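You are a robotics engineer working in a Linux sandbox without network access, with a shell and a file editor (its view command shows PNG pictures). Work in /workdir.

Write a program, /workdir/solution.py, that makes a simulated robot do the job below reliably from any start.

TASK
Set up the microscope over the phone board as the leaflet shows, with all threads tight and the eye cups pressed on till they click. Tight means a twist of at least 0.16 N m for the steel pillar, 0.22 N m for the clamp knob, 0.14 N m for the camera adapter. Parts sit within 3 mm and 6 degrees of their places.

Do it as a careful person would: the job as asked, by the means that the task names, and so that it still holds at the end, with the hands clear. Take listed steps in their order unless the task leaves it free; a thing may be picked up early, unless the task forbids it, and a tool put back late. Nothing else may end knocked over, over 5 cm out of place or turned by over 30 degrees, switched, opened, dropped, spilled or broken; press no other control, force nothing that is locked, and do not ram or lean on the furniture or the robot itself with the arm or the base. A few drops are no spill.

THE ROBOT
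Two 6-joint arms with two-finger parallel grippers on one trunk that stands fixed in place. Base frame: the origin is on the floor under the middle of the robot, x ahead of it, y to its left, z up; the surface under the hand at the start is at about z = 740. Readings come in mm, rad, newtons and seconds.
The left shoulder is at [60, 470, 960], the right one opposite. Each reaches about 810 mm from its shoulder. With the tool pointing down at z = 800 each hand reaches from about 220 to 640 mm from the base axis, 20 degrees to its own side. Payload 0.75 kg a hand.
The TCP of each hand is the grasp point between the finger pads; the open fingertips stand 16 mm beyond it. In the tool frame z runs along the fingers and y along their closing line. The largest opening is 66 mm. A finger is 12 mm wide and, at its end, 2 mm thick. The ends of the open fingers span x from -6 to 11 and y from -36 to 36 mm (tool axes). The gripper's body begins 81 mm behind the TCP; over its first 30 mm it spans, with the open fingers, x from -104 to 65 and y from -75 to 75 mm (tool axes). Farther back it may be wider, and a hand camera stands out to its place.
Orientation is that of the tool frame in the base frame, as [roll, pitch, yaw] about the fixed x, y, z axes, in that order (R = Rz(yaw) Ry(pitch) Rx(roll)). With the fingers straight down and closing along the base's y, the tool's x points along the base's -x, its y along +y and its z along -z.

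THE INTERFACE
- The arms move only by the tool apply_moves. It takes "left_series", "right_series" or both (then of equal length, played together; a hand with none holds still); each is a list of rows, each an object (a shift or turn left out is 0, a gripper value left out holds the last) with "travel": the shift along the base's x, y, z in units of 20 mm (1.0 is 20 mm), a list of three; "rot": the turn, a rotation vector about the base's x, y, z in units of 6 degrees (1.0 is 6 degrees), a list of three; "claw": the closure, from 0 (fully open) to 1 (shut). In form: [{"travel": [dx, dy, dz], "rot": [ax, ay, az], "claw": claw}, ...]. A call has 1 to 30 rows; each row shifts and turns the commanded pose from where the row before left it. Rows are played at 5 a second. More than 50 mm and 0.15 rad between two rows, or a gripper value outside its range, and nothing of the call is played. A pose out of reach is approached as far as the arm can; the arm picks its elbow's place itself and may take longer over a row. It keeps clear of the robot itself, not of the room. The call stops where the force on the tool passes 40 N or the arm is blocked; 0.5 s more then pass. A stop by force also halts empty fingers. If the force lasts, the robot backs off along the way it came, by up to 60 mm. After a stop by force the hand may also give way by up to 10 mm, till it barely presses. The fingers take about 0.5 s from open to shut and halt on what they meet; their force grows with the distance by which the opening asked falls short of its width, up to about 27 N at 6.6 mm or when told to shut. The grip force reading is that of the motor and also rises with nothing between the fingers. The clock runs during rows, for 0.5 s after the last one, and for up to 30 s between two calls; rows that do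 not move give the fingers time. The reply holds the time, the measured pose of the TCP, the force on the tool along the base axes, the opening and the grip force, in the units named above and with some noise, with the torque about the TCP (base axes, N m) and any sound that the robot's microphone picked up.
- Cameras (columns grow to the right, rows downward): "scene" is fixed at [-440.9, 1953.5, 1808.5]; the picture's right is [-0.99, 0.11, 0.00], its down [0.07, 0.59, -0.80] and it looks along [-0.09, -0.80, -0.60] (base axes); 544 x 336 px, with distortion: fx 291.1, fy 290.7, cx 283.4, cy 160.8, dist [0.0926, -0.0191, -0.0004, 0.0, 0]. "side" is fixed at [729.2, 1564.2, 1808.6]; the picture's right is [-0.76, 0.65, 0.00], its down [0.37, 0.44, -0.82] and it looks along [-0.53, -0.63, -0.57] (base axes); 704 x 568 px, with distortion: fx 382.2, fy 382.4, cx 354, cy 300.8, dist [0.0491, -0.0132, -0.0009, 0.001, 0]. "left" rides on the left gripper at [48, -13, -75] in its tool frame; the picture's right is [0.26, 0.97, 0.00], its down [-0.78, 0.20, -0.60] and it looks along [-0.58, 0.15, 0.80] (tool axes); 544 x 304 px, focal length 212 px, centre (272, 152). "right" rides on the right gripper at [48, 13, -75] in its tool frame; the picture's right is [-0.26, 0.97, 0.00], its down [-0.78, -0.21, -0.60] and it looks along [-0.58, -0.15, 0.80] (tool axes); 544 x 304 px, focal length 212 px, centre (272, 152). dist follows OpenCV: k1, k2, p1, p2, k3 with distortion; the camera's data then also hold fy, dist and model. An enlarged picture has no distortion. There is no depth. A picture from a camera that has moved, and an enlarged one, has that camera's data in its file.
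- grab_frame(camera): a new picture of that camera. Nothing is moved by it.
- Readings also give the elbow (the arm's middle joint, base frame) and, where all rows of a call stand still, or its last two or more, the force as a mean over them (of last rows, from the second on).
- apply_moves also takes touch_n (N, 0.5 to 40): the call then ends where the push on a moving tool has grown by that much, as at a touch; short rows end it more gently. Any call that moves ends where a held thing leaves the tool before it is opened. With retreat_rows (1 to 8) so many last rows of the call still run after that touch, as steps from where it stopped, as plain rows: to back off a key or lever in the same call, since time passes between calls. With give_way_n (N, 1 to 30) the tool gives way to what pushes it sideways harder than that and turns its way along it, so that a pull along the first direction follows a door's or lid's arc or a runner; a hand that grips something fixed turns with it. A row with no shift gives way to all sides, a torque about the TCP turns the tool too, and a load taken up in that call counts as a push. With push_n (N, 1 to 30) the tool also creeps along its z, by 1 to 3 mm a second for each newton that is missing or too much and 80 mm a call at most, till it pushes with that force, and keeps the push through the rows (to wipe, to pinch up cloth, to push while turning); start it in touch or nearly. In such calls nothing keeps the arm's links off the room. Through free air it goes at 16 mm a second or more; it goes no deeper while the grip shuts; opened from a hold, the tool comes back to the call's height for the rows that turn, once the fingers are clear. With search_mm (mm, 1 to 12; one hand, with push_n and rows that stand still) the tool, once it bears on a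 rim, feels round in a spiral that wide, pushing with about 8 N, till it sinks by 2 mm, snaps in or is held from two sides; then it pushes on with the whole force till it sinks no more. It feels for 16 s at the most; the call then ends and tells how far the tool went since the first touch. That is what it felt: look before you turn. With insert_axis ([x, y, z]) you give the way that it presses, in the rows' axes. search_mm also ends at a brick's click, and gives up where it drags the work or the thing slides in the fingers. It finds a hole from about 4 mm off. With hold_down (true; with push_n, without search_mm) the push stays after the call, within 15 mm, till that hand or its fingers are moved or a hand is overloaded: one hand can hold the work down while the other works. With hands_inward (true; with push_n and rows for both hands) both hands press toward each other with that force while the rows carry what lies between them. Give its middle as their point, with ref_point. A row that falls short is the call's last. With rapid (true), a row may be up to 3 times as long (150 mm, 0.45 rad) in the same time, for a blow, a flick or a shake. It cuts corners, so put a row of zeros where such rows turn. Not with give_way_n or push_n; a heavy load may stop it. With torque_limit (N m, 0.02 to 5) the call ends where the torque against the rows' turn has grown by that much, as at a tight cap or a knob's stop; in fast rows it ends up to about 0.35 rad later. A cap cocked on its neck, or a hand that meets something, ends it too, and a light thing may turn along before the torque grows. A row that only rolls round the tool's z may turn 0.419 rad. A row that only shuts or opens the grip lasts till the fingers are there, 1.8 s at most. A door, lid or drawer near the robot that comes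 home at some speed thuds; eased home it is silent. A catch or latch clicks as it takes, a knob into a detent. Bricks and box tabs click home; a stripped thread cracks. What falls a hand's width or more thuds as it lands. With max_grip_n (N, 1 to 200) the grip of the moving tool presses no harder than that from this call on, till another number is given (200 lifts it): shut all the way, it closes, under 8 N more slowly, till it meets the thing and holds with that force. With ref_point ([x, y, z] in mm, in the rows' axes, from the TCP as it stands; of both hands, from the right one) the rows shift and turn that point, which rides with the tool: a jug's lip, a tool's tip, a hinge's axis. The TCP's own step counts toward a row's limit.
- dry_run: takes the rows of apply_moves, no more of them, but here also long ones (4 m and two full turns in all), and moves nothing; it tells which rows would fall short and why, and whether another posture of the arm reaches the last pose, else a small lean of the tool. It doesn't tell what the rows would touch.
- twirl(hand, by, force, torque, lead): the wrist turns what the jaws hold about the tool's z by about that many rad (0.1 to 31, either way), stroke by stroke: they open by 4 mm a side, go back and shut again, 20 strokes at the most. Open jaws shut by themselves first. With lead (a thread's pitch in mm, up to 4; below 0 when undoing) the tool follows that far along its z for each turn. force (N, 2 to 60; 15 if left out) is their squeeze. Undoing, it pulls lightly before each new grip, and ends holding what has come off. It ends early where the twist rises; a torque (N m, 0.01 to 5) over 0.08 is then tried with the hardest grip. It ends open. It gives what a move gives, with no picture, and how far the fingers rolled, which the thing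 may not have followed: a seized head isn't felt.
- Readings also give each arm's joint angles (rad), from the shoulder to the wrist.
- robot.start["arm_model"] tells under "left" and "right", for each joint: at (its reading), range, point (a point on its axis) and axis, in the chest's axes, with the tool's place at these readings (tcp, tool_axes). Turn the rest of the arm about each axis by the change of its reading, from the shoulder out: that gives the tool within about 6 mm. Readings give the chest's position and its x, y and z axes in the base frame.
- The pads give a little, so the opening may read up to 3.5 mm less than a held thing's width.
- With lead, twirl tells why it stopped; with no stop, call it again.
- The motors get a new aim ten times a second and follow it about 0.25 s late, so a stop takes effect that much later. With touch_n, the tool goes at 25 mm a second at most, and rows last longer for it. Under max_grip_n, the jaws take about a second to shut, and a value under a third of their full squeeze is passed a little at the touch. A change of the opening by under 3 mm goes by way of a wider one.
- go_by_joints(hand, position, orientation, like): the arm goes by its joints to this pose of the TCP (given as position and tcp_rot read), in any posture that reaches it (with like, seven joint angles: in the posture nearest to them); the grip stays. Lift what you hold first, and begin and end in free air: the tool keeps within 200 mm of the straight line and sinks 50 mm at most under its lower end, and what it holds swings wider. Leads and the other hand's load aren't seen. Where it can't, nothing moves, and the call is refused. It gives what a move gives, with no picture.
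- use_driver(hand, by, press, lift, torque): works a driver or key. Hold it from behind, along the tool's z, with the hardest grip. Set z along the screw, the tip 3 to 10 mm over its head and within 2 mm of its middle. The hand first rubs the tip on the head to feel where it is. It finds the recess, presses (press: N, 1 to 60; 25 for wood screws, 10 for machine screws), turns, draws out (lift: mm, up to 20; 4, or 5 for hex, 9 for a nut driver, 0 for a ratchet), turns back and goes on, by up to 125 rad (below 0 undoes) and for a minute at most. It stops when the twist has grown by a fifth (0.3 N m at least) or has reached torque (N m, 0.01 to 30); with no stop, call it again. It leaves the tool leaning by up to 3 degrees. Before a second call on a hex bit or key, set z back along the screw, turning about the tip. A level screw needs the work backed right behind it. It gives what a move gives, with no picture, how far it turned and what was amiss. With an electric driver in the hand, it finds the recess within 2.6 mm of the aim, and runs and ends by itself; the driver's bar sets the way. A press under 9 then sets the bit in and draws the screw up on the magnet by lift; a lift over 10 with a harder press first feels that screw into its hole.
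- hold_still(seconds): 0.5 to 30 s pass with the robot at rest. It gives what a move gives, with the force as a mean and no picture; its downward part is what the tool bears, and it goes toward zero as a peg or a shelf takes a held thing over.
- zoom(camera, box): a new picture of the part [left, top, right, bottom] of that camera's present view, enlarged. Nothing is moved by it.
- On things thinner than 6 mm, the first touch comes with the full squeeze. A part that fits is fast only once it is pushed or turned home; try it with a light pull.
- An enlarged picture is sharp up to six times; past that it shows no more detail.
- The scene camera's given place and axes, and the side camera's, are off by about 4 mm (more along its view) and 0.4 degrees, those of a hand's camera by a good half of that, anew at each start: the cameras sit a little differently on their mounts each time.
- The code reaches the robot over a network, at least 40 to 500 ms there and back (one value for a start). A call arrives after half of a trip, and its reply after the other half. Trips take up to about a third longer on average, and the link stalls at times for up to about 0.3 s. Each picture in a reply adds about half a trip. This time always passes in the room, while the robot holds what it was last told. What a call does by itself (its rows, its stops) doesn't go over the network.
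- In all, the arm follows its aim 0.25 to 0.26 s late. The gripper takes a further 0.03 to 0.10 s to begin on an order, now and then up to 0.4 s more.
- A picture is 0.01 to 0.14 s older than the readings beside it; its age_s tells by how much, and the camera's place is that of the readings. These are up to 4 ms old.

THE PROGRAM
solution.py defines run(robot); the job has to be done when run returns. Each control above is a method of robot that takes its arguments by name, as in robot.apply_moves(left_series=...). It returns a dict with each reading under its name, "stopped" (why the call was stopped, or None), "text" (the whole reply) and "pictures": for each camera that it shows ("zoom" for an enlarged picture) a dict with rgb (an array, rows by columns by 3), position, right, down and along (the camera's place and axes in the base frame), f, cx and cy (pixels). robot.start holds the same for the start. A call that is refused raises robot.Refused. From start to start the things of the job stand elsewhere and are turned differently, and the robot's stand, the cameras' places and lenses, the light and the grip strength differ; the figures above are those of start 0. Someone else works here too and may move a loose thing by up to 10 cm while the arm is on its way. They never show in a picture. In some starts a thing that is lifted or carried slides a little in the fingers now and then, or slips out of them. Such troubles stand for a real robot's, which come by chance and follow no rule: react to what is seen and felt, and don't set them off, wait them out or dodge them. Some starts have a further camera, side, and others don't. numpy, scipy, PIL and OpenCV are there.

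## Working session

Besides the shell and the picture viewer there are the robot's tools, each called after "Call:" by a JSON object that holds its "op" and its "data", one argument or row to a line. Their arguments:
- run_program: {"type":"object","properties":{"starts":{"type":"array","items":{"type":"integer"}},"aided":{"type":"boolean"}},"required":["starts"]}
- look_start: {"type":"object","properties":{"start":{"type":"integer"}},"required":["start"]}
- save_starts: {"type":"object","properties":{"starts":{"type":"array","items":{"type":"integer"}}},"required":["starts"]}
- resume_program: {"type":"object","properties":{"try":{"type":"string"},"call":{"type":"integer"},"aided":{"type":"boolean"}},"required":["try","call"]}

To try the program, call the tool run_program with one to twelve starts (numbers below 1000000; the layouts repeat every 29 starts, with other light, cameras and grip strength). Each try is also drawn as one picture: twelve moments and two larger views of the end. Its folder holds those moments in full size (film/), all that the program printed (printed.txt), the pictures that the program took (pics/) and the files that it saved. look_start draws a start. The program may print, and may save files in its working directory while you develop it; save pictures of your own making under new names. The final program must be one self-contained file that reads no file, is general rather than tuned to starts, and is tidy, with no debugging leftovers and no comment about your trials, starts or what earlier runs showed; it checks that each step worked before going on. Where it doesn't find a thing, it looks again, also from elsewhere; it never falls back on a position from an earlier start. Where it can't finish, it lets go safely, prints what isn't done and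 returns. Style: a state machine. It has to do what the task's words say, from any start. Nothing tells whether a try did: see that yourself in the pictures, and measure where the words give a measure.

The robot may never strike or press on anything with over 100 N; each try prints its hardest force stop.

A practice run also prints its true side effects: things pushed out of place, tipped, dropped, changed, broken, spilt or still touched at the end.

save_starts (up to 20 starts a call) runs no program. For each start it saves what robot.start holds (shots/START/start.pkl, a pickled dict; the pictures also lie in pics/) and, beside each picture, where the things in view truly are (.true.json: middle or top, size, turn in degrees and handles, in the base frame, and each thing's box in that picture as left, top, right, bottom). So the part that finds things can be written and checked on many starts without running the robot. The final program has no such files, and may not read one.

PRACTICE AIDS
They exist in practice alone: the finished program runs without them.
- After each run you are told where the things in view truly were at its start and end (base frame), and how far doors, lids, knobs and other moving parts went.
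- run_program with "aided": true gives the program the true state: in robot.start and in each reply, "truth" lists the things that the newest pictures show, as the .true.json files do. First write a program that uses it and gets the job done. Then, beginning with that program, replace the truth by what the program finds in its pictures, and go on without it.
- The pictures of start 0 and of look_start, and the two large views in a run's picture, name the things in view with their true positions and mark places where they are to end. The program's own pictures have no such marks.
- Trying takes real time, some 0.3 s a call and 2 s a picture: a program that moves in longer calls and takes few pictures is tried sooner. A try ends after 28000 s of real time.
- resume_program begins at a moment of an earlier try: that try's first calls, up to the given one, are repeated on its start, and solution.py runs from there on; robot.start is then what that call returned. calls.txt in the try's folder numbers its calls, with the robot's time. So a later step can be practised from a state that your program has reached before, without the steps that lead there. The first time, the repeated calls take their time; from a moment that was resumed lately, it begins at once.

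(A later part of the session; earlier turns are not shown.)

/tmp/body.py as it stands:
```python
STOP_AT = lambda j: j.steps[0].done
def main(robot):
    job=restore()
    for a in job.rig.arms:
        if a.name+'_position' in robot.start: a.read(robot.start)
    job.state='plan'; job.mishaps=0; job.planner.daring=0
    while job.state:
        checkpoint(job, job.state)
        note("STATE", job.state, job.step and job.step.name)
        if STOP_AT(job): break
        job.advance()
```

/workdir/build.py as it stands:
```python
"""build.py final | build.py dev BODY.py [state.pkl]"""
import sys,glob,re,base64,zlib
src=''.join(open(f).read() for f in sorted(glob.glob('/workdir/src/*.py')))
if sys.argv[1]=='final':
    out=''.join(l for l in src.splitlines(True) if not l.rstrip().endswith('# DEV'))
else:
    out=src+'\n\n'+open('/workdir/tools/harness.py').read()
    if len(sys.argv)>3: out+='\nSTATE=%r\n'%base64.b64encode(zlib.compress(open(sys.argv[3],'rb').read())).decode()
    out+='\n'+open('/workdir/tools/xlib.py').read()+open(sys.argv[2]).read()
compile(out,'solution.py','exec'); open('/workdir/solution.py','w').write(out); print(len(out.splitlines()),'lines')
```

```bash
cd /workdir && cat src/90_job*
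```

```text
# --------------------------------------------------------------------------
# The job
# --------------------------------------------------------------------------

class Step:
    """One part of the leaflet: `on` is the number of the step that brings its host, or None for the base."""

    def __init__(self, name, on, seat, rise, **fit):
        self.name, self.on, self.seat, self.rise, self.fit = name, on, seat, rise, fit
        self.thing, self.done, self.fast = None, False, False


def leaflet():
    return [
        Step("stage mat", None, shift(STAGE_X, 0, PLATE), 3),
        Step("phone board", 0, shift(0, 0, 8), 1.2),
        Step("spot lamp", None, shift(STAGE_X, SOCKET_Y, SOCKET_FLOOR) @ turn_z(-90 * DEG), 15.3),
        Step("spot lamp", None, shift(STAGE_X, -SOCKET_Y, SOCKET_FLOOR) @ turn_z(90 * DEG), 15.3),
        Step("steel pillar", None, shift(STUD_X, 0, PLATE), 14.2, catch=6.3, pitch=1.5, twist=0.16),
        Step("red collar", 4, shift(0, 0, 95.3), 64, tip=13.7),
        Step("focus arm", 4, shift(0, 0, 120.3), 39, tip=13.7),
        Step("brass washer", 4, shift(0, 0, 160.3), 12.7),
        Step("clamp knob", 4, shift(0, 0, 165.3), 8.5, catch=6.9, pitch=1.25, twist=0.22),
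        Step("microscope head", 6, shift(RING_X, 0, -26), 44),
        Step("camera adapter", 9, shift(PORT_X, 0, 110), 8.2, catch=4.2, pitch=1.5, twist=0.14),
        Step("blue camera", 10, shift(0, 0, 14), 20),
        Step("eyepiece", 9, TUBES[0] @ shift(0, 0, -23), 23),
        Step("eyepiece", 9, TUBES[1] @ shift(0, 0, -23), 23),
        Step("eye cup", 12, shift(0, 0, 44), 6, click=True),
        Step("eye cup", 13, shift(0, 0, 44), 6, click=True),
    ]


BOARD, HEAD, ADAPTER = 1, 9, 10
WORKPLACE = table_grid(35, (215, -660), (740, 450)).reshape(-1, 3)


class Job:
    """A state machine: each state is a method that returns the name of the next one."""

    PATIENCE = 7

    def __init__(self, robot):
        self.rig, self.scene, self.steps = Rig(robot), Scene(), leaflet()
        self.planner, self.hands = Planner(self.rig, self.scene), Hands(self.scene)
        self.state, self.calibration, self.bare, self.step, self.leg = "find_base", None, None, None, None
        self.edges, self.cleared, self.shaken = None, False, False
        self.alignments, self.mishaps, self.clicks = 0, 0, 0

    def run(self):
        while self.state:
            self.advance()

    def advance(self):
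        try:
            self.state = getattr(self, self.state)()
        except Trouble as trouble:
            print(f"In the state '{self.state}': {trouble}.")
            note("TROUBLE", self.state, trouble)  # DEV
            self.mishaps += 1
            if self.mishaps > self.PATIENCE:
                self.state = {"give_up": "finish", "finish": None}.get(self.state, "give_up")
            elif self.leg and self.state != "finish":
                self.state = "recover"

    def find_base(self):
        rig, scene, arm = self.rig, self.scene, self.rig.right
        scene.blocks = [block((185, -900, 700), (900, 900, 915)), block((680, -900, 700), (1000, 900, 1030)),
                        block((-200, -900, 700), (1000, -610, 1600))]
        for each in rig.arms:
            each.sync()
        for spot in ((480, -110), (440, -250), (440, 20), (560, -110)):
            scene.go(arm, self.nearest_view(arm, scene.viewpoints(arm, np.r_[spot, TABLE], 310, 370, OPEN)), OPEN)
            picture = arm.snap()
            start = picture.T
            search = Search([picture], [], np.array([185.0, -700.0]))
            for _, T, _ in search.candidates("base", RESTS["base"], nearer_than(700), 4):
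                self.scene.base, picture.T = Thing("base", T), start
                self.calibration = Calibration(rig, self.scene.base)
                if self.calibration.learn(arm, picture):
                    return "calibrate"
        raise Trouble("the base was not found")

    @staticmethod
    def nearest_view(arm, postures):
        if not len(postures):
            raise Trouble(f"the {arm.name} arm has nowhere to look from")
        return min(postures, key=lambda q: norm((q - arm.goal) * LEVERS) + 1500 * arm.camera(q)[2, 2])

    def calibrate(self):
        scene, calibration = self.scene, self.calibration
        for arm in self.rig.arms:
            for _ in range(14):
                postures = scene.viewpoints(arm, self.scene.base.middle, 240, 380, OPEN, 55 * DEG)
                scene.go(arm, calibration.most_telling(arm, postures), OPEN)
                calibration.learn(arm, arm.snap(self.scene.base.corners(10 if calibration.count(arm) > 2 else 45)))
                if calibration.count(arm, fingers=True) < 2:
                    calibration.learn_fingers(arm, arm.snap(box=[136, 40, 408, 192]))
                if calibration.count(arm) >= 7:
                    break
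            else:
                raise Trouble(f"the {arm.name} arm could not be calibrated")
            note(arm.name, arm.errors[:6] / DEG, arm.errors[6:12], arm.errors[12:] / DEG, self.scene.base.T[:2, 3], heading(self.scene.base.T) / DEG)  # DEV
        scene.things = [scene.base]
        return "survey"

    def scan(self, cells, screens=()):
        """Pictures that between them show these cells of the table, past the things that may screen them."""
        pictures, left = [], np.ones(len(cells), bool)
        for arm in sorted(self.rig.arms, key=lambda each: each.parked):
            other = [each for each in self.rig.arms if each is not arm][0]
            own = np.linalg.norm(cells - arm.shoulder, axis=1) < np.linalg.norm(cells - other.shoulder, axis=1) + 60
            lens = self.rig.blank(EYE, finger_bodies(inv(arm.mount()), 0), 152)
            for _ in range(8):
                wanted = cells[left & own]
                if not len(wanted):
                    break
                targets = wanted[self.scene.random.choice(len(wanted), 4)]
                postures = np.vstack([self.scene.viewpoints(arm, t, 280, 400, 0, 45 * DEG, 22 * DEG)[:40] for t in targets])
                shown = [self.shown(lens, arm.camera(q), cells, screens) for q in postures]
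                gains = [(s & left).sum() - norm((q - arm.goal) * LEVERS) / 150 for s, q in zip(shown, postures)]
                if not shown or not (shown[np.argmax(gains)] & left & own).any():
                    break
                self.scene.go(arm, postures[np.argmax(gains)], 0)
                pictures += [arm.snap(box=[u, 0, u + 272, 152]) for u in (0, 272)]
                left &= ~shown[np.argmax(gains)]
                note("scan", arm.name, left.sum(), (left & own).sum())  # DEV
                if (left & own).sum() < 0.02 * len(cells):
                    break
        return pictures

    @staticmethod
    def shown(lens, camera, cells, screens):
        good = np.ones(len(cells), bool)
        for points in (cells, cells + 40 * UP):
            local = apply(inv(camera), points)
            pixels = lens.project(local)
            good &= (local[:, 2] > 50) & lens.inside(pixels, 8) & (lens.sample(lens.clear * 1.0, pixels[:, None] / 2)[:, 0, 0] > 0.9)
        good &= (np.linalg.norm(local, axis=1) < 520) & (unit(camera[:3, 3] - cells)[:, 2] > 0.6)
        for thing in screens if good.any() else ():
            back = inv(thing.T)
            good &= ~thing.shape.hides(apply(back, camera[:3, 3]), apply(back, cells + 8 * UP))
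        return good

    def survey(self):
        scene = self.scene
        missing = Counter([step.name for step in self.steps] + ["leaflet", "lamp holder"])
        missing -= Counter(thing.name for thing in scene.things)
        pictures = self.scan(WORKPLACE)
        save_survey(pictures)  # DEV
        search = Search(pictures, scene.things, self.edges)
        found = search.find(list(missing.elements()), max(0.52 - 0.03 * self.mishaps, 0.43))
        scene.things, self.edges = scene.things + found, search.low
        missing -= Counter(thing.name for thing in found)
        if set(missing) & set(HOLDS) or ("leaflet" in missing and not self.mishaps):
            raise Trouble("not yet found: " + ", ".join(missing))
        scene.blocks = search.blocks() + scene.blocks[1:2] * ("leaflet" in missing)
        self.bare = search.cells[cv2.erode(search.bare.astype(np.uint8), np.ones((13, 13))) > 0][::3]
        self.bare, self.mishaps = self.bare[(self.bare[:, :2] > self.edges + 35).all(1)], 0
        note("blocks", [np.r_[b.shape.low[:2], b.shape.high[:2]].astype(int).tolist() for b in self.scene.blocks])  # DEV
        return "clear"

    def loose(self):
        """The parts that still lie on the table."""
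        return [thing for thing in self.scene.things if thing.name in HOLDS and not thing.host]

    def in_the_way(self, thing, built):
        """The part that has to be moved now so that this one can be taken when its turn comes."""
        def cost(obstacles):
            return self.planner.costs(thing, Place(thing.T), obstacles).min()
        names, around = [step.name for step in self.steps], self.scene.obstacles(thing)
        turn, others = names.index(thing.name), [other for other in self.loose() if other is not thing]
        gone = [other for other in others if names.index(other.name) <= turn]
        later = cost([body for body in around if body not in gone] + built[:turn])
        others.sort(key=lambda other: norm(other.middle - thing.middle))
        for k, mover in enumerate([thing] + others[:4] if later > 7 else []):
            if cost([body for body in around if body not in others[:k]]) + 6 < later:
                return mover

    def layout(self):
        """Each step's part where the leaflet has it."""
        built = []
        for step in self.steps:
            built.append(Thing(step.name, (self.scene.base if step.on is None else built[step.on]).T @ step.seat))
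        return built

    def clear(self):
        """Moves parts aside that the growing stand or a neighbour would put out of reach."""
        built = self.layout()
        for thing in self.loose():
            mover = self.in_the_way(thing, built)
            if mover:
                self.step = next(step for step in self.steps if step.name == mover.name and not step.done)
                target = Place(self.step.seat, built[self.step.on] if self.step.on is not None else self.scene.base,
                               self.step.rise)
                away = np.min([np.linalg.norm(self.bare - T[:3, 3], axis=1) for T in (thing.T, built[4].T)], axis=0)
                cost, self.leg = self.planner.plan(mover, Place(mover.T), target, self.bare[away > 190], False)
                if np.isfinite(cost):
                    note(*self.leg.info, "aside for", thing.name)  # DEV
                    return "take"
        self.cleared = True
        return "plan"

    def place_of(self, step):
        host = self.scene.base if step.on is None else self.steps[step.on].thing
        return Place(step.seat, host, step.rise, **step.fit)

    def plan(self):
        """Chooses the next carry."""
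        steps, self.leg = [step for step in self.steps if not step.done], None
        limit = 1.5 if self.steps[ADAPTER].done and not self.steps[ADAPTER + 1].done else 8.0 if steps else 2.1
        if self.steps[ADAPTER].done and self.alignments < 5 and self.astray() > limit + 0.2 * self.alignments:
            return "align"
        if self.shaken and self.step.done:
            return "review"
        if not steps:
            return "finish"
        if not self.cleared:
            return "clear"
        steps = [step for step in steps if step.name == steps[0].name]
        free = [t for t in self.scene.named(steps[0].name) if not any(t is step.thing for step in self.steps)]
        pairs = [(step, step.thing) for step in steps if step.thing] or list(itertools.product(steps, free))
        ways = [self.way(*pair) for pair in pairs]
        costs = [cost + self.sequel(*pair, pairs) for (cost, _), pair in zip(ways, pairs)]
        self.step, thing = pairs[np.argmin(costs)]
        if not np.isfinite(min(costs)):
            self.planner.daring += 1
            if self.planner.daring < 3:
                return "plan"
            if not thing.host and np.isfinite(self.planner.ends(thing, self.place_of(self.step)).min()):
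                self.leg = self.planner.shove(thing)
                return "shove"
            raise Trouble(f"no way was found to bring the {self.step.name} to its place")
        self.leg = ways[np.argmin(costs)][1]
        self.step.thing = self.leg.thing
        note(*self.leg.info)  # DEV
        return "seize" if self.engaged(self.step, self.leg.thing) else "take"

    def way(self, step, thing):
        source = Place(thing.seat, thing.host, step.rise, **step.fit) if thing.host else Place(thing.T)
        return self.planner.plan(thing, source, self.place_of(step), self.bare, self.engaged(step, thing) or None)

    def sequel(self, step, thing, pairs):
        """The cost of bringing a part's twin to the other place, once this one is built in."""
        for other_step, twin in pairs:
            if other_step is not step and twin is not thing:
                last = thing.T
                self.scene.mount(thing, self.place_of(step).host, step.seat)
                cost = self.way(other_step, twin)[0]
                thing.T, thing.host, thing.seat = last, None, None
                return min(cost, 100)
        return 0

    def engaged(self, step, thing):
        """Whether the part has been turned into its thread."""
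        if not (thing.host and thing.turned):
            return False
        return thing.turned < 4 * np.pi or offset(step.seat, thing.seat)[2] < self.place_of(step).catch - 1.5

    def shove(self):
        self.hands.shove(self.leg)
        self.planner.daring = 0
        raise Lost(f"the {self.leg.thing.name} could not be gripped and was pushed aside")

    def take(self):
        self.hands.take(self.leg)
        return "hover"

    def seize(self):
        leg = self.leg
        leg.pick = leg.put
        leg.goal = self.hands.seize(leg) @ inv(leg.thing.seat) @ leg.target.seat @ leg.put
        leg.arm.held.weight = 0.0
        return "screw"

    def hover(self):
        self.hands.hover(self.leg)
        return "put"

    def put(self):
        leg, self.clicks = self.leg, self.rig.clicks
        if not leg.target.host:
            self.hands.lower(leg)
            return "release"
        self.hands.insert(leg)
        self.scene.mount(leg.thing, leg.target.host, leg.target.seat)
        return "screw" if leg.target.twist else "press" if leg.target.click else "release"

    def screw(self):
        Screwing(self.hands, self.leg).run()
        self.leg.fast = True
        return "release"

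    def press(self):
        self.leg.fast = self.hands.press(self.leg, self.clicks)
        return "release"

    def release(self):
        leg = self.leg
        self.hands.let_go(leg)
        if leg.target.then is not leg.target:
            return "seek"
        if not leg.target.host:
            self.hands.eyes.on_table(leg.arm, leg.thing)
            return "plan"
        self.scene.mount(leg.thing, leg.target.host, leg.target.seat)
        return "check"

    def check(self):
        leg, eyes = self.leg, self.hands.eyes
        picture = leg.arm.snap(leg.thing.corners(25))
        if leg.target.twist or leg.target.click:
            eyes.find_stand(leg.arm)
        if not self.judge(eyes.seat(leg.arm, picture, leg.thing, spread(1.5, 3, 2, 3))):
            raise Trouble(f"the {leg.thing.name} does not seem to sit right")
        return "plan"

    def judge(self, seat):
        """Tells whether the part sits in the leg's place. A step is done once its part sits and is fast."""
        leg, step = self.leg, self.step
        miss = offset(leg.target.seat, seat)
        note("CHECK", leg.thing.name, miss * D6, truth(leg.thing.name)[-1:])  # DEV
        sits = (leg.thing.host is leg.target.host and norm(miss[:2]) < 2.8 and -3 < miss[2] < 1.9
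                and norm(miss[3:5]) < 4 * DEG and (abs(miss[5]) < 4.5 * DEG or leg.thing.name in SWIVELS))
        if not sits:
            self.scene.mount(leg.thing, leg.thing.host, seat)
        elif leg.target.seat is step.seat and (leg.fast or leg.target.click or self.mishaps > 3):
            step.done, step.fast = True, leg.fast
            self.mishaps = self.alignments = self.planner.daring = 0
        return sits

    def astray(self):
        """How far the head and its eye cups are from their places over the base, at worst."""
        points = [(0, 0, 0), (RING_X / 3, 0, 0)] + [apply(tube, (0, 0, 32)) for tube in TUBES]
        misses = apply(self.steps[HEAD].thing.T, points) - apply(self.layout()[HEAD].T, points)
        return np.linalg.norm(misses, axis=1).max()

    def align(self):
        head, self.alignments = self.steps[HEAD], self.alignments + 1
        place = Place(inv(self.scene.base.T) @ self.layout()[HEAD].T, self.scene.base)
        self.leg = self.planner.guide(head.thing, place)
        self.hands.align(self.leg)
        for step in (self.steps[head.on], head):
            self.scene.mount(step.thing, step.thing.host, step.seat)
        self.hands.eyes.find_stand(self.leg.arm)
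        note("ALIGNED", self.astray(), np.array([heading(t.T) / DEG for t in (self.scene.base, self.steps[6].thing, head.thing)]), truth("focus arm"), truth("microscope head"))  # DEV
        return "plan"

    def recover(self):
        """Gets the hand clear after a mishap. A part that is still held is tried again, and then put
        down to be taken anew; any other is looked for."""
        leg, hands = self.leg, self.hands
        hands.withdraw(leg)
        if hands.carries(leg):
            hands.eyes.find_stand(leg.arm)
            leg.tries += 1
            if not leg.target.host:
                self.bare = self.bare[np.linalg.norm(self.bare[:, :2] - leg.target.T[:2, 3], axis=1) > 60]
            if leg.tries > 1 or not leg.target.host:
                self.planner.failures.append((leg.arm, leg.goal @ leg.hold.T @ shift(0, 0, -BACK)))
                self.leg = self.planner.aside(leg, self.bare)
            return "hover"
        self.planner.failures.append((leg.arm, leg.source.T @ leg.pick @ leg.hold.T @ shift(0, 0, -BACK)))
        foot = (inv(leg.target.T) @ leg.thing.T)[:3, 3]
        arrived = leg.target.host and norm(foot[:2]) < 12 and foot[2] < leg.target.over + 8
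        return "inspect" if leg.thing.host or arrived else "seek"

    def review(self):
        """Has the board inspected, since a falling part may have knocked it out of its place."""
        step = self.step = self.steps[BOARD]
        place, step.done, self.shaken = self.place_of(step), False, False
        self.leg = Leg(step.thing, self.rig.right, HOLDS[step.name][0], place, EYE, place, EYE)
        return "inspect"

    def inspect(self):
        """Takes a second look at a part that should be on the stand."""
        leg, eyes, last = self.leg, self.hands.eyes, self.leg.thing.T
        eyes.find_stand(leg.arm)
        if leg.thing is self.steps[HEAD].thing and self.steps[HEAD].done:
            return "plan"
        if not leg.thing.host:
            self.scene.mount(leg.thing, leg.target.host, leg.target.seat)
        for play in (spread(1.5, 3, 2, 3), spread(4, 7, 6, 8)):
            with contextlib.suppress(Lost):
                picture = eyes.view(leg.arm, [leg.thing], 130, 230, 30)
                if self.judge(eyes.seat(leg.arm, picture, leg.thing, play)) or self.step.rise > 4:
                    return "plan"
        self.scene.mount(leg.thing, None, None)
        leg.thing.T = last
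        return "seek"

    def seek(self):
        """Finds a part that was moved or has fallen. The board may have been moved with its rest."""
        scene, thing, target = self.scene, self.leg.thing, self.leg.target
        blocks, things, top = scene.blocks, scene.things, thing.shape.high[2]
        rests = [t for t in scene.named("board rest") if norm(apply(t.T, 12 * UP) - thing.T[:3, 3]) < 4]
        scene.blocks = blocks + [block((-125, -125, 0), (125, 125, top if top > 85 else 45), shift(*thing.middle[:2], TABLE))]
        scene.things = [t for t in things if t is not thing and t not in rests]
        try:
            found = self.hunt(thing)
        finally:
            scene.blocks, scene.things = blocks, things
        near = within(110, scene.base.middle)(np.array([thing.middle, found.middle])).any()
        thing.T, self.cleared, self.shaken = found.T, False, self.shaken or (near and self.steps[BOARD].done)
        if rests and abs(thing.T[2, 3] - TABLE - 12) < 3:
            rests[0].T = thing.T @ shift(0, 0, -12)
        if target.host and norm(thing.T[:3, 3] - target.T[:3, 3]) < 3:
            seat = inv(target.host.T) @ thing.T
            scene.mount(thing, target.host, target.seat)
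            if not self.judge(seat):
                scene.mount(thing, None, None)
        return "plan"

    def hunt(self, thing):
        """Looks round the part's last place first and then all over the table, and closely wherever it may be."""
        scene, pictures, visited = self.scene, [], []
        tall = [t for t in scene.things if t.corners()[:, 2].max() > TABLE + 60]
        cells = ground(WORKPLACE[(WORKPLACE[:, :2] > self.edges).all(1)], scene.things)
        cells = cells[scene.gaps(cells[:, None] + 12 * UP, 0.0, scene.things).min(0) > 6]
        if within(200, scene.base.middle)(thing.middle):
            self.hands.eyes.find_stand(self.leg.arm)
        for reach, least in ((140, 0.42), (260, 0.42), (1000, 0.25), (200, 0.0)):
            near = within(reach, thing.middle)(cells)
            pictures, cells = pictures + self.scan(cells[near], tall), cells[~near]
            save_survey(pictures)  # DEV
            suspects = Hunt(pictures, scene.things, self.edges).suspects(thing.name, within(reach + 30, thing.middle), 3, 4)
            note("SUSPECTS", [(t.middle, round(s, 2)) for t, s in suspects], truth(thing.name))  # DEV
            for suspect, share in suspects:
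                if share > least and not any(within(20, middle)(suspect.middle) for middle in visited):
                    arm = min(self.rig.arms, key=lambda a: norm(a.shoulder - suspect.middle) + 150 * a.parked)
                    found = self.hands.eyes.identify(arm, suspect, self.edges, 0.62 - 0.02 * self.mishaps)
                    if found:
                        return found
                    visited.append(suspect.middle)
        raise Trouble(f"the {thing.name} was not found again")

    def give_up(self):
        """Puts down what is held, if there is a place for it."""
        if self.leg:
            self.hands.withdraw(self.leg)
            if self.hands.carries(self.leg):
                leg = self.planner.aside(self.leg, self.bare)
                self.scene.go(leg.arm, leg.arm.solve(shift(0, 0, 25) @ leg.tool(0)))
                self.hands.lower(leg)
                self.hands.let_go(leg)
        return "finish"

    def finish(self):
        for arm in self.rig.arms:
            self.scene.park(arm)

    def report(self):
        left = [f"the {step.name} is not in its place" if not step.done else f"the {step.name} may not be fast"
                for step in self.steps if not (step.done and step.fast)]
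        if self.steps[ADAPTER].done and self.astray() > 3:
            left.append(f"the head stands {self.astray():.1f} mm off its place")
        print("Not done: " + "; ".join(left) + "." if left else "The microscope is set up.")


def run(robot):
    job = Job(robot)
    job.run()
    job.report()
```

```bash
cd /workdir && awk 'length>120 && !/# DEV$/ {print FILENAME":"FNR": "length": "$0}' src/* ; cat tools/body_r.py; cat tools/new.sh; cat tools/ed.py
```

```text
src/25_parts.py:36: 134:     return s.lathe([(5, PLATE, PLATE + 11.7, METAL, 0, 1), (3.9, PLATE + 11.7, PLATE + 14.2, METAL)], shift(STUD_X, 0, 0), weight=0.5)
src/50_scene.py:110: 122:             exits = arm.solve(np.array([arm.tool(q) @ shift(0, 0, -250 * reach), shift(0, 0, 250 * reach) @ arm.tool(q)]))
src/50_scene.py:147: 122:         angles = np.c_[draw(-np.pi, np.pi, count), np.pi - slant * np.sqrt(draw(0, 1, count)), draw(-np.pi, np.pi, count)]
src/60_survey.py:269: 121:         options = [(T, False) for T in hints] + [(T, True) for hint in hints for T in self.tumbled(name, hint)] + options
src/70_plan.py:56: 123:                   ((-14, 0, 19), 4, 32, [0, 180], FALLEN, 2.0), ((0, 0, 16), 5, 36, [0, 180], (-135, -125, 125, 135), 2.0)]
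src/70_plan.py:60: 122:     "microscope head": [((14, 0, 80), 10, 55.2, [0, 180], TILTS), ((PORT_X, 0, 103.5), 4, 25.8, range(0, 360, 30), TILTS),
src/70_plan.py:234: 122:                 options.append((costs.min() + 30 * np.exp(-room / 10).mean() + remote / 15, arm, strokes[costs.argmin()]))
src/70_plan.py:250: 121:         starts[:, :3, 3] = draw.choice(points[np.argsort(normals @ way - central)[:len(points) // 15]], count) - 14 * way
src/70_plan.py:310: 121:         hops = np.array([(least[places.index(place.then)] + least + own.ravel()).min(1) for place in places]) + self.STOP
src/80_skills.py:269: 121:             way = arm.solve(np.array([pose(p=d * apply(turn_z(angle * DEG), inward)) @ start for d in range(0, 170, 6)]))
src/80_skills.py:272: 124:                 gaps = self.scene.gaps(*arm.balls(way, arm.opening, arm.held.balls()), self.scene.obstacles(arm.held.thing))
src/90_job.py:121: 124:                 postures = np.vstack([self.scene.viewpoints(arm, t, 280, 400, 0, 45 * DEG, 22 * DEG)[:40] for t in targets])
src/90_job.py:140: 133:             good &= (local[:, 2] > 50) & lens.inside(pixels, 8) & (lens.sample(lens.clear * 1.0, pixels[:, None] / 2)[:, 0, 0] > 0.9)
src/90_job.py:399: 126:         scene.blocks = blocks + [block((-125, -125, 0), (125, 125, top if top > 85 else 45), shift(*thing.middle[:2], TABLE))]
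src/90_job.py:428: 124:             suspects = Hunt(pictures, scene.things, self.edges).suspects(thing.name, within(reach + 30, thing.middle), 3, 4)
STOP_AT = %STOP%
def main(robot):
    job=restore() if 'STATE' in globals() else Job(robot)
    for a in job.rig.arms:
        if a.name+'_position' in robot.start and 'STATE' in globals(): a.read(robot.start)
    while job.state:
        checkpoint(job, job.state)
        note("STATE", job.state, job.step and job.step.name)
        if STOP_AT(job): break
        job.advance()
#!/bin/bash
# new.sh 'lambda job: ...' [body]
python3 - "${1:-lambda j: False}" "${2:-/workdir/tools/body_r.py}" <<'PY'
import sys
open('/tmp/body.py','w').write(open(sys.argv[2]).read().replace('%STOP%',sys.argv[1]))
PY
cd /workdir; python3 build.py dev /tmp/body.py
def sub(f,a,b,n=1):
    import glob
    f=glob.glob(f'/workdir/src/{f}*')[0] if not f.startswith('/') else f
    s=open(f).read(); assert a in s,(f,a); open(f,'w').write(s.replace(a,b,n))
```

```bash
cd /workdir && cat src/80_skills.py
```

```text
# --------------------------------------------------------------------------
# Skills: looking, taking, fitting, screwing
# --------------------------------------------------------------------------

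class Lost(Trouble):
    """A thing is not where it was thought to be."""


class Grip:
    """A part between the fingers, at the pose T in the tool frame; `first` is where it was first seen there."""

    def __init__(self, thing, hold, T):
        self.thing, self.hold, self.T, self.first, self.weight = thing, hold, T, None, thing.weight

    def balls(self):
        patches = self.thing.shape.patches[::3]
        return np.c_[apply(self.T, patches[:, :3] - 2 * patches[:, 3:6]), np.full(len(patches), 3.0)]


class Eyes:
    """Measures poses with a hand's camera. They come out in that arm's own reckoning,
    so what is left of its calibration errors cancels."""

    LITTLE, ENOUGH = 10, 30

    def __init__(self, scene):
        self.scene = scene

    def on_table(self, arm, thing):
        picture = arm.snap(thing.corners(14))
        seen = Thing(thing.name, thing.T)
        fit = Fit([picture], [seen], [looseness(seen, 3.5, 5.0)], [t for t in self.scene.things if t is not thing])
        fit.run()
        note("table", thing.name, fit.share(seen), offset(thing.T, seen.T) * D6, fit=fit)  # DEV
        if fit.share(seen) < 0.5 or self.quarter(picture, thing, seen.T) is not QUARTERS[0]:
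            raise Lost(f"the {thing.name} is not where it was")
        ray, sunk = seen.middle - picture.T[:3, 3], TABLE - 0.5 - seen.bottom()
        thing.T = pose(p=ray / ray[2] * sunk) @ seen.T if lying(seen.T) and sunk > 0 else seen.T
        return thing.T

    def quarter(self, picture, thing, T):
        """A lamp's square foot looks alike from four sides; tells by its head how it is turned from T."""
        shares, others = [], [t for t in self.scene.things if t is not thing]
        for turn in QUARTERS if thing.name == "spot lamp" else ():
            seen = Body(thing.shape, T @ turn)
            fit = Fit([picture], [seen], [Unknown(seen.T @ shift(0, 0, 30), spread(1.5, 1.5, 3, 4), [seen])], others)
            fit.run(2)
            shares.append(fit.share(seen) - 0.02 * (turn is not QUARTERS[0]))
            note("quarter", len(shares), fit.share(seen), fit=fit)  # DEV
        return QUARTERS[np.argmax(shares or 0)]

    def in_hand(self, arm, picture):
        """Measures how the part sits between the fingers, where it may have slid or swung; tells
        whether it was seen."""
        grip, best = arm.held, (0.0, None)
        start = grip.T if grip.first is None else grip.first
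        others = [t for t in self.scene.things if t is not grip.thing]
        for slack, swing in ((1, 0), (3, 0), (3, 18), (3, -18), (3, 40), (3, -40), (3, 65), (3, -65)):
            pad = picture.tool @ grip.hold.pad
            seen = Body(grip.thing.shape, pad @ turn_y(swing * DEG) @ inv(grip.hold.pad) @ start)
            cov = np.diag((np.array([1.5 * slack, 0.4, 1.5 * slack, DEG, 3 * DEG * slack, 1.2 * DEG]) ** 2))
            fit = Fit([picture], [seen], [Unknown(pad, cov, [seen])], others)
            fit.run()
            T = unspun(grip.thing, inv(picture.tool) @ seen.T, grip.T)
            note("hand", grip.thing.name, slack, swing, fit.share(seen), offset(grip.T, T) * D6, "open", arm.opening, fit=fit)  # DEV
            merit = fit.share(seen) - 0.3 * max(norm(offset(grip.T, T)[3:]) - 0.6, 0)
            if merit > best[0] + 0.04:
                best = merit, T
            if best[0] > (0.68 if slack == 1 else 0.56):
                break
        if best[0] < 0.45:
            return False
        change = offset(start, best[1])
        if grip.first is None or norm(change[:3]) > 3 or norm(change[3:]) > 4 * DEG:
            grip.first = best[1]
        grip.T = best[1]
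        return True

    def on_stand(self, arm, picture, thing, play, certain=False, swing=0.0):
        """Fits the picture to the stand, with each part within its play and the swivels within `swing`
        degrees more, and lets the stand follow what was seen. Returns one thing's pose for this arm and
        its pose on its host. Too little showing of it or, where it is `certain` to be there, of the
        whole stand, counts as a loss."""
        camera, scene = picture.T, self.scene
        stand = {t: Body(t.shape, t.T) for t in scene.stand()}
        others = [stand.get(t, t) for t in scene.things if not (arm.held and t is arm.held.thing)]
        picture.blockers = self.blockers(arm)
        about, movers = pose(p=picture.tool[:3, 3]), {}
        for mover in [t for t in stand if t is thing or t.name in PLAY]:
            riders = [stand[t] for t in stand if mover in t.chain()]
            if mover is thing or sum(picture.outline(rider, others)[3].sum() for rider in riders) > 3:
                turns = swing * (1 + SWIVELS.index(mover.name)) if mover.name in SWIVELS else 0
                cov = (play if mover is thing else PLAY[mover.name]) + spread(0, 0, 0, turns)
                movers[mover] = Unknown(mover.T, cov, riders)
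                for host in set(mover.chain()[1:]) & set(movers):
                    movers[host].children.append(movers[mover])
        unknowns = [Unknown(about, spread(1.5, 1.2, 0.3, 0.5), [picture])] + list(movers.values())
        if thing is scene.base and play[0, 0] > 4:
            unknowns.append(unknowns.pop(0))
        fit, seen = Fit([picture], list(stand.values()), unknowns, others), stand[thing]
        if play[0, 0] > 50:
            fit.glance(0)
        fit.run()
        T, change = unspun(thing, seen.T, movers[thing].start), camera @ inv(picture.T)
        note("stand", thing.name, fit.share(seen), fit.share(*stand.values()), "of %.0f" % fit.support.get(id(seen), (0, 0))[1], "arm", offset(thing.T, change @ thing.T) * D6, "play", offset(movers[thing].start, T) * D6, "swivel", np.array([offset(u.start, u.T)[5] / DEG for t, u in movers.items() if t.name in SWIVELS]), fit=fit)  # DEV
        picture.T = camera
        if (fit.share(*stand.values()) if certain else fit.share(seen)) < 0.45:
            raise Lost(f"the {thing.name} is not where it was")
        for mover, unknown in movers.items():
            if mover is scene.base or mover.name in PLAY:
                scene.follow(mover, offset(unknown.start, unknown.T))
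        scene.slide(change, about[:3, 3], 0.7)
        return change @ T, thing.host and inv(stand[thing.host].T) @ T

    def seat(self, arm, picture, thing, play):
        """How a part of the stand sits on its host."""
        T, seat = self.on_stand(arm, picture, thing, play)
        return seat @ self.quarter(picture, thing, T)

    def track(self, arm, picture, thing):
        """The pose of a part of the stand for this arm, or None where too little shows to tell."""
        play = PLAY.get(thing.name, spread(0.3, 0.3, 0.15, 0.05))
        sight = self.sight(arm, picture.q, *self.scene.stand())
        for swing in (0.0, 4.0) if sight > self.LITTLE else ():
            with contextlib.suppress(Lost):
                return self.on_stand(arm, picture, thing, play, True, swing)[0]
        if sight > self.ENOUGH:
            raise Lost(f"the {thing.name} is not where it was")

    @staticmethod
    def blockers(arm):
        """What rides with the hand's camera, in its axes."""
        back = inv(arm.mount())
        load = [Body(arm.held.thing.shape, back @ arm.held.T, 0.8)] if arm.held else []
        return finger_bodies(back, arm.opening) + load

    def sight(self, arm, q, *things):
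        """How much of the things' edges the hand's camera would show at this posture."""
        others = [t for t in self.scene.things if not (arm.held and t is arm.held.thing)]
        picture = arm.rig.blank(arm.camera(q), self.blockers(arm))
        return sum(picture.outline(thing, others)[3].sum() for thing in things)

    def view(self, arm, things, near, far, margin, earlier=()):
        """A picture of the things from a nearby spot that shows much of each, and from another side than
        the earlier pictures."""
        def distance(q):
            alike = sum(max(40 - angle_between(arm.camera(q)[:3, 2], p.T[:3, 2]) / DEG, 0) for p in earlier)
            return norm((q - arm.goal) * LEVERS) + 50 * alike
        corners = np.vstack([thing.corners(margin) for thing in things])
        postures = self.scene.viewpoints(arm, corners.mean(0), near, far, arm.opening, 58 * DEG)
        postures = sorted(postures, key=distance)[:48 // (1 + len(earlier)):4 // (1 + len(earlier))]
        if not postures:
            raise Lost(f"the {arm.name} arm has nowhere to look at the {things[0].name} from")
        self.scene.go(arm, max(postures, key=lambda q: np.prod([1 + self.sight(arm, q, t) for t in things])))
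        return arm.snap(corners)

    def identify(self, arm, suspect, low, least):
        """Takes a close look from three sides at where a part seems to lie; returns the part if the
        `least` share of its edges is there."""
        known, size, pictures = self.scene.things, suspect.shape.size, []
        self.scene.things = known + [suspect]
        with contextlib.suppress(Trouble):
            arm.fingers(OPEN)
            while len(pictures) < 3:
                pictures.append(self.view(arm, [suspect], 120 + size, 200 + 1.5 * size, 30, pictures))
        self.scene.things = known
        save_survey(pictures)  # DEV
        if len(pictures) > 1:
            near = within(25 + size / 3, suspect.middle)
            found = Hunt(pictures, known, low).suspects(suspect.name, near, 1, 15, [suspect.T])
            note("IDENTIFIED", [(t.middle, t.T[2, :3], round(s, 2)) for t, s in found], truth(suspect.name))  # DEV
            return next((thing for thing, share in found if share > least), None)

    def find_stand(self, arm):
        """Measures the whole stand anew, since twisting and pressing shift the base and turn the swivels."""
        base = self.scene.base
        chief = [base] + [t for t in self.scene.stand() if t.name in SWIVELS]
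        for reach in (4.0, 4.0, 15.0, 30.0):
            with contextlib.suppress(Lost):
                picture = self.view(arm, chief, 220, 320, 2 * reach)
                self.on_stand(arm, picture, base, spread(reach, 0.3, 0.1, reach / 2), swing=4.0)
                return self.on_stand(arm, picture, base, spread(1, 0.3, 0.1, 0.5))
        raise Trouble("the base is not where it was")


def unspun(thing, T, like):
    """A round thing's turn about its axis cannot be seen, so it keeps the one it had."""
    return T @ turn_z(-offset(like, T)[5]) if thing.name in ROUND else T


class Hands:
    # Spots beside a place to look at it from: the distance, the bearing and the slope.
    LOOKOUTS = [(0, 0, 0), (30, 0, 0.2), (45, 70, 0.2), (45, -70, 0.2), (60, 0, 0.2)] + [
        (d, side * a, rise) for d, a in ((80, 70), (125, 80)) for rise in (0.2, -0.2) for side in (1, -1)]

    def __init__(self, scene):
        self.scene, self.eyes = scene, Eyes(scene)

    @staticmethod
    def holds(arm, width):
        return width - 5 < arm.opening < width + 2.5

    def close(self, arm, width):
        arm.fingers(width + 2, 0)
        note("close", arm.opening, width, arm.grip)  # DEV
        if not self.holds(arm, width):
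            raise Lost("the fingers did not close on the part")

    def locate(self, arm, thing):
        if not thing.host:
            return self.eyes.on_table(arm, thing)
        return self.eyes.on_stand(arm, arm.snap(thing.corners(20)), thing, spread(1, 2, 1.5, 2))[0]

    @staticmethod
    def approach(arm, tool, gap):
        """Brings the open hand to a pose that is `gap` over what the part lies on. The last bit of a low
        way is crept, and taken again a little higher if the fingers bear on that."""
        arm.reach(tool @ shift(0, 0, -BACK / 2), 4.0)
        if gap > 4:
            return arm.reach(tool, 1.1, 40)
        tool = shift(0, 0, np.clip(0.3 - gap, 0, 3)) @ tool
        for limit in (1.6, 2.0, 2.5, 5.0):
            arm.reach(tool @ shift(0, 0, -6), 2.0, 40)
            with contextlib.suppress(Blocked):
                arm.slide(tool, 14)
                note("crept", gap, (arm.tool() - tool)[:3, 3], arm.miss(), arm.force)  # DEV
                if arm.miss() < limit:
                    return
            lag = (arm.tool() - tool)[2, 3]
            if lag > 1.4:
                tool = shift(0, 0, min(lag - 0.7, 1.2)) @ tool
            else:
                arm.correct(0.25)
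        raise Blocked(f"something is in the {arm.name} hand's way")

    def seize(self, leg):
        """Closes the hand on the part where it is, and returns that pose."""
        arm, thing, grasp = leg.arm, leg.thing, leg.pick @ leg.hold.T
        self.scene.go(arm, arm.solve(thing.T @ grasp @ shift(0, 0, -BACK)), leg.hold.opening)
        T = self.locate(arm, thing)
        middles, radii = arm.balls(arm.solve(T @ grasp)[None], leg.hold.opening)
        floor = Thing(thing.name, T).bottom() if leg.source.shallow else TABLE
        gap = self.scene.gaps(middles, radii, [] if thing.host else self.scene.stand()).min()
        self.approach(arm, T @ grasp, min((middles[..., 2] - radii).min() - floor, gap))
        self.close(arm, leg.hold.width)
        held = inv(arm.tool()) @ T @ leg.pick
        held[1, 3] -= (held @ leg.hold.T @ leg.hold.pad)[1, 3]
        arm.held = Grip(thing, leg.hold, held)
        return T

    def take(self, leg):
        arm, thing = leg.arm, leg.thing
        self.seize(leg)
        self.scene.mount(thing, None, None)
        thing.turned, thing.twists = 0.0, []
        if not leg.source.host and strain(arm.goal, arm.load) > HARD:
            self.haul(arm)
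        arm.slide(leg.source.lifted(leg.source.over + 9) @ arm.tool(arm.goal), 45)
        note("lifted lag", (arm.goal - arm.q) * 1000, arm.force)  # DEV
        self.look_at_load(leg)

    def haul(self, arm):
        """Draws a load that is too heavy to be raised so far out over the table, till it no longer is."""
        start = shift(0, 0, 4) @ arm.tool(arm.goal)
        inward, ways = unit((arm.shoulder - start[:3, 3]) * (1, 1, 0)), []
        for angle in range(-60, 61, 15):
            way = arm.solve(np.array([pose(p=d * apply(turn_z(angle * DEG), inward)) @ start for d in range(0, 170, 6)]))
            way = way[:np.argmax(strain(way, arm.load) < EASY) + 1]
            if len(way) > 1 and leeway(way).min() > 0:
                gaps = self.scene.gaps(*arm.balls(way, arm.opening, arm.held.balls()), self.scene.obstacles(arm.held.thing))
                ways.append((min(gaps[1:].min(initial=15), 15) - len(way) / 4, gaps.min(), way))
        merit, gap, way = max(ways, key=lambda each: each[0], default=(0, 0, None))
        note("haul", merit, gap, 0 if way is None else len(way), strain(arm.goal, arm.load))  # DEV
        if gap > 0:
            arm.follow(arm.timed(np.vstack([arm.goal, way]), 25))

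    def look_at_load(self, leg, picture=None):
        arm, grip = leg.arm, leg.arm.held
< truncated 65 characters >tool() @ grip.T).corners(6))
        if not self.holds(arm, grip.hold.width):
            raise Lost(f"the {grip.thing.name} slipped out")
        if not self.eyes.in_hand(arm, picture) and leg.target.host:
            raise Trouble(f"the {grip.thing.name} is not seen in the hand")

    def look(self, leg):
        """Measures the held part and its place in one picture."""
        arm, place = leg.arm, leg.target
        mouth = apply(place.T, list(itertools.product((-32, 32), (-32, 32), (place.rise - 22, place.rise))))
        picture = arm.snap(np.vstack([mouth, Body(leg.thing.shape, arm.tool() @ arm.held.T).corners(5)]))
        self.look_at_load(leg, picture)
        host = self.eyes.track(arm, picture, place.host) if place.host else None
        leg.goal = leg.sighted = leg.sighted if host is None else host @ place.seat @ leg.put

    def hover(self, leg):
        """Brings the part over its place, by way of a spot from which the camera sees that place."""
        arm, place = leg.arm, leg.target
        above = place.lifted(place.over) @ place.T @ leg.put @ inv(arm.held.T)
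        back = unit((arm.mount()[:3, 2] @ above[:3, :3].T) * (-1, -1, 0))
        spots = arm.solve(np.array([pose(p=d * (apply(turn_z(a * DEG), back) + rise * UP)) @ above
                                    for d, a, rise in self.LOOKOUTS]))
        usable = (leeway(spots) > 0.1) & (self.scene.room(arm, spots, arm.opening) > 6)
        sights = np.array([self.eyes.sight(arm, q, place.host) if place.host else 0 for q in spots]) * usable
        spot = np.argmax(sights >= min(0.6 * sights.max(), 40))
        note("sights", sights)  # DEV
        if place.host and self.eyes.sight(arm, spots[spot], *self.scene.stand()) < self.eyes.ENOUGH:
            self.eyes.find_stand(arm)
        leg.sighted = place.T @ leg.put
        self.scene.go(arm, spots[spot])
        self.look(leg)
        if spot:
            self.scene.go(arm, self.way_in(leg)[0])
            self.look_at_load(leg)
        leg.entry = arm.tool(self.way_in(leg)[0])

    def way_in(self, leg, top=None):
        """The postures over, at and in the part's place, as the part now sits in the hand."""
        arm, place = leg.arm, leg.target
        lifts = np.array([place.lifted(height) for height in (top or place.over, place.rise, 0)])
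        way, known = (arm.solve(lifts @ goal @ inv(arm.held.T)) for goal in (leg.goal, place.T @ leg.put))
        leg.gap = self.scene.gaps(*arm.balls(known, leg.hold.width + 2), self.scene.obstacles(leg.thing)).min()
        if leeway(way).min() < -0.03 or leg.gap < (-3.5 if place.host else -10):
            leg.tries += 2
            raise Trouble(f"the {leg.thing.name} sits badly in the hand")
        return way

    @staticmethod
    def lower(leg):
        """Sets the part down on the table, or as low as the fingers let it."""
        bottom = shift(0, 0, max(-leg.gap, 0)) @ leg.tool(0)
        leg.arm.reach(shift(0, 0, 4) @ bottom, 2.5)
        with contextlib.suppress(Blocked):
            leg.arm.slide(shift(0, 0, -1.5) @ bottom, 12)
        if (leg.arm.tool() - bottom)[2, 3] > 8:
            raise Blocked(f"something lies under the {leg.thing.name}")

    def insert(self, leg):
        """Feels the part into its place. Where it bears on the rim, it is lifted and tried a little aside."""
        arm, place = leg.arm, leg.target
        for k in range(6 if place.shallow else 12):
            side = 0.65 * np.sqrt(max(k - 1, 0)) * np.array([np.cos(2.4 * k), np.sin(2.4 * k)]) * (not place.shallow)
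            leg.goal = leg.goal @ shift(*side, 0)
            self.descend(leg)
            note("try", k, side, leg.foot())  # DEV
            if self.lay(leg) if place.shallow else self.feed(leg, 6 + 4 * (k > 5)):
                return
            arm.slide(leg.tool(place.rise + 13), 35)
            arm.sync()
            self.look(leg)
            self.way_in(leg, place.rise + 8)
        raise Trouble(f"the {leg.thing.name} does not go in")

    @staticmethod
    def descend(leg):
        """Comes down to just over the rim in steps, each of which takes out some of the last one's miss."""
        for height in (8, 4.5, 2, 5, 2, 5, 2):
            leg.arm.slide(leg.tool(leg.target.rise + height), 30)
            if norm(leg.foot()[:2]) > 7:
                raise Blocked(f"something holds the {leg.thing.name} back")
            leg.arm.correct(0.4)
            if height < 3 and norm(leg.foot()[:2]) < 1.2:
                break

    def lay(self, leg):
        """Lowers a flat part between its rims, as far as the fingers let it, and sees whether it got there."""
        with contextlib.suppress(Blocked):
            leg.arm.slide(leg.tool(max(-leg.gap - 0.8, -2)), 10)
        self.look(leg)
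        foot, rise = leg.foot(), leg.target.rise
        note("  lay", foot, leg.gap, leg.arm.force)  # DEV
        return abs(foot[:2]).max() < 0.55 + 0.2 * rise and foot[2] < max(0.4 + rise / 2, 1.8 - leg.gap)

    def feed(self, leg, most):
        """Moves the part down its axis, giving way to the sides. Where it is held up, the hand pushes
        harder, on the rim with a little over `most` newtons; tells whether the part got home."""
        arm, place, force = leg.arm, leg.target, 0.0
        height, bottom, deep = place.rise, place.catch, place.rise - 5
        for _ in range(16):
            step = 16 if height < deep else 2
            try:
                arm.slide(leg.tool(max(height - step, bottom - 1)), 8 + step,
                          push=-force * leg.goal[:3, 2] if force else None)
            except Blocked:
                force += 3.5
            before, height = height, leg.foot()[2]
            note("  feed", force, leg.foot(), offset(leg.goal, arm.tool() @ arm.held.T)[3:] / DEG, arm.force, arm.opening)  # DEV
            if not self.holds(arm, leg.hold.width):
                raise Lost(f"the {leg.thing.name} slipped out")
            if height < bottom - 5 or norm(offset(leg.sighted, leg.goal)[:2]) > 10:
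                raise Blocked(f"the {leg.thing.name} has missed its place")
            sinks = height < before - 0.4 * min(step, 3)
            if (force and sinks) or height < deep:
                leg.comply()
            if sinks:
                force = min(force, 3.5)
            elif force > 3 and height < bottom + min(2.5, 0.5 + (place.rise - bottom) / 3):
                return True
            elif force > (10 if height < deep else most):
                return False
            else:
                force += 3.5
        return False

    def press(self, leg, heard):
        """Presses the part on, harder each time, till the robot has heard more clicks than before."""
        for force in (5, 9, 13):
            if leg.arm.rig.clicks > heard:
                break
            leg.arm.slide(leg.tool(0), 12, push=-force * leg.goal[:3, 2])
            note("press", force, leg.foot(), leg.arm.force, leg.arm.rig.clicks)  # DEV
        return leg.arm.rig.clicks > heard

    def align(self, leg):
        """Grips the head and moves it, with the focus arm, to where it belongs over the base."""
        arm, head, force = leg.arm, leg.thing, 0.0
        correction = inv(head.T) @ leg.target.T
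        leg.goal = self.seize(leg) @ correction
        arm.held.weight = 0.0
        for _ in range(14):
            arm.slide(leg.tool(0), 20, push=force * leg.goal[:3, 1])
            miss = leg.foot()[1]
            note("  align", force, leg.foot(), offset(leg.goal, arm.tool() @ arm.held.T)[3:] / DEG, arm.force)  # DEV
            if abs(miss) < 0.4:
                break
            force = np.clip(force * (force * miss < 0) - np.clip(0.7 * miss, -1.5, 1.5), -8, 8)
        self.let_go(leg)

    def shove(self, leg):
        """Pushes the part with the shut fingers, for as long as that goes easily."""
        arm, tools = leg.arm, leg.stroke
        self.scene.go(arm, arm.solve(tools[0]), 0)
        arm.reach(tools[1], 2.0, 30)
        for tool in tools[2:]:
            arm.slide(tool, 15)
            note("pushed", (arm.tool() - tool)[:3, 3], arm.force)  # DEV
            if arm.miss() > 5:
                break
        arm.slide(pose(p=(tools[1] - tools[2])[:3, 3] / 2) @ arm.tool() @ shift(0, 0, -BACK), 40)

    def let_go(self, leg):
        """Eases off, opens and draws back."""
        arm, grip = leg.arm, leg.arm.held
        here = arm.tool()
        grip.thing.T, arm.held = here @ grip.T, None
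        arm.fingers(grip.hold.opening)
        arm.slide(here @ shift(0, 0, -BACK), 50)

    def withdraw(self, leg):
        """Draws a carried part out of its place, or the open hand off the part."""
        arm = leg.arm
        if self.carries(leg):
            depth = leg.target.over - leg.foot()[2] if leg.target.host else 16.0
            if norm(leg.foot()[:2]) < 35 and depth > 2:
                tops = np.array([leg.target.lifted(height) @ arm.tool() for height in np.linspace(depth, 0, 12)])
                short = np.argmax(np.r_[leeway(arm.solve(tops[:-1])) > -0.05, True])
                arm.slide(tops[short], 35)
                if short and leg.entry is not None:
                    arm.slide(leg.entry, 35)
            return
        if arm.held and not leg.thing.host:
            leg.thing.T = arm.tool() @ arm.held.T
        arm.held = None
        arm.fingers(leg.hold.opening)
        if leg.thing.shape.distance(apply(inv(leg.thing.T) @ arm.tool(), [TIP * UP]))[0] < 12:
            with contextlib.suppress(Trouble):
                arm.slide(arm.tool() @ shift(0, 0, -BACK), 50)

    def carries(self, leg):
        return bool(leg.arm.held) and not leg.thing.host and self.holds(leg.arm, leg.hold.width)


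class Screwing:
    """Turns a part in by swinging the whole hand round its axis, stroke by stroke. The joints'
    friction shows in the twist that is read, so the twist counts from what the free turns gave."""

    PIECE, PROBE = 33 * DEG, 11 * DEG

    def __init__(self, hands, leg):
        self.hands, self.leg, self.arm, self.scene = hands, leg, leg.arm, hands.scene
        self.thing, self.lead = leg.thing, leg.target.pitch / (2 * np.pi)
        self.mount()
        on, back = swings(self.scene, self.arm, leg.thing, leg.hold, leg.goal, leg.target.catch)
        self.low, self.high = -min(on[0], 170 * DEG), min(back[0], 170 * DEG)
        note("sweep", self.low / DEG, self.high / DEG)  # DEV
        if self.high - self.low < 30 * DEG:
            raise Trouble(f"there is no room to turn the {leg.thing.name}")

    def mount(self):
        self.scene.mount(self.thing, self.leg.target.host, self.leg.target.seat @ shift(0, 0, self.height))

    def grasp(self, angle, height):
        return self.leg.goal @ shift(0, 0, height) @ turn_z(angle) @ self.leg.hold.T

    @property
    def angle(self):
        return heading(inv(self.leg.goal) @ self.arm.tool() @ inv(self.leg.hold.T))

    @property
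    def height(self):
        return max(self.leg.target.catch - self.lead * self.thing.turned, 0)

    def rise(self, k):
        """By how much the k-th twist from the end exceeds that of the free turns near its angle."""
        if len(self.thing.twists) < 10:
            return 0.0
        angles, twists, heights = np.array(self.thing.twists).T
        free = np.flatnonzero(heights[:-3] > 0.2)
        near = free[np.argsort(abs(angles[free] - angles[-k]))[:max(6, len(free) // 3)]]
        return twists[-k] - np.median(twists[near])

    def homeward(self):
        """A small shift against the swing of the focus arm, if the thread rides on that."""
        for host in self.leg.target.host.chain():
            if host.name == "focus arm":
                return host.T[:3, 1] * np.clip(45 * heading(host.seat), -2, 2)
        return np.zeros(3)

    def tight(self):
        """Whether the twist is well over the one asked for, or has been over it time and again."""
        rises = np.array([self.rise(k) for k in range(1, 11)]) / self.leg.target.twist
        return (rises[:3].min() > 0.6 and rises[:3].mean() > 1.35) or (rises > 1.15).sum() > 3

    def stroke(self):
        """One swing in pieces, short ones where the twist rises; tells whether the part is tight."""
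        arm, leg = self.arm, self.leg
        start, first, done = inv(leg.goal) @ arm.tool(), self.angle, 0.0
        way = inv(leg.goal)[:3, :3] @ self.homeward()
        while first - done > self.low + 3 * DEG:
            left = first - done - self.low
            piece = left / np.ceil(left / (self.PROBE if self.rise(1) > 0.55 * leg.target.twist else self.PIECE))
            path = arm.solve(np.array([leg.goal @ pose(p=way * min(a, 1) - self.lead * a * UP) @ turn_z(-a) @ start
                                       for a in done + np.linspace(0, piece, 10)]))
            arm.follow(arm.timed(path, 150), push=-2.5 * UP)
            done, self.thing.turned = done + piece, self.thing.turned + piece
            lever = (arm.tool() - leg.goal)[:3, 3] / 1000
            self.thing.twists.append((first - done, arm.moment[2] + np.cross(lever, arm.force)[2], self.height))
            note("  piece %.0f at %.0f twist %.2f rise %.2f" % (self.thing.turned / DEG, (first - done) / DEG, self.thing.twists[-1][1], self.rise(1)), (arm.tool() - arm.tool(arm.goal))[:3, 3], arm.opening)  # DEV
            if self.tight():
                return True
            if not self.hands.holds(arm, leg.hold.width):
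                break
        return False

    def regrip(self):
        """Lets go, swings back, finds the axis again and closes on it."""
        arm, leg, thing = self.arm, self.leg, self.leg.thing
        arm.held = None
        self.mount()
        arm.fingers(leg.hold.width + 14)
        path = arm.solve(np.array([self.grasp(a, self.height) for a in np.linspace(self.angle, self.high, 30)]))
        arm.follow(arm.timed(path, 230))
        with contextlib.suppress(Lost):
            own, seat = self.hands.eyes.on_stand(arm, arm.snap(thing.corners(25)), thing, spread(0.3, 1.2, 0.1, 0.01),
                                                 swing=1.5)
            note("height", self.height, (inv(leg.target.seat) @ seat)[2, 3], truth(thing.name))  # DEV
            leg.goal = leg.goal @ shift(*apply(inv(leg.goal) @ own, leg.hold.point)[:2], 0)
        arm.reach(self.grasp(self.high, self.height), 2.0)
        self.hands.close(arm, leg.hold.width)
        point = apply(leg.goal, leg.hold.point + self.height * UP)
        leg.goal = pose(p=-apply(inv(arm.tool()), point)[1] * arm.tool()[:3, 1] * (1, 1, 0)) @ leg.goal
        arm.held = Grip(thing, leg.hold, inv(arm.tool()) @ leg.goal @ shift(0, 0, self.height))
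        arm.held.weight = 0.0

    def run(self):
        most = max(self.leg.target.catch / self.lead, self.thing.turned - 2 * np.pi) + 4 * np.pi
        self.arm.held.weight *= 0.5
        while not self.stroke():
            if self.thing.turned > most:
                raise Trouble(f"the {self.leg.thing.name} does not get tight")
            self.regrip()
```

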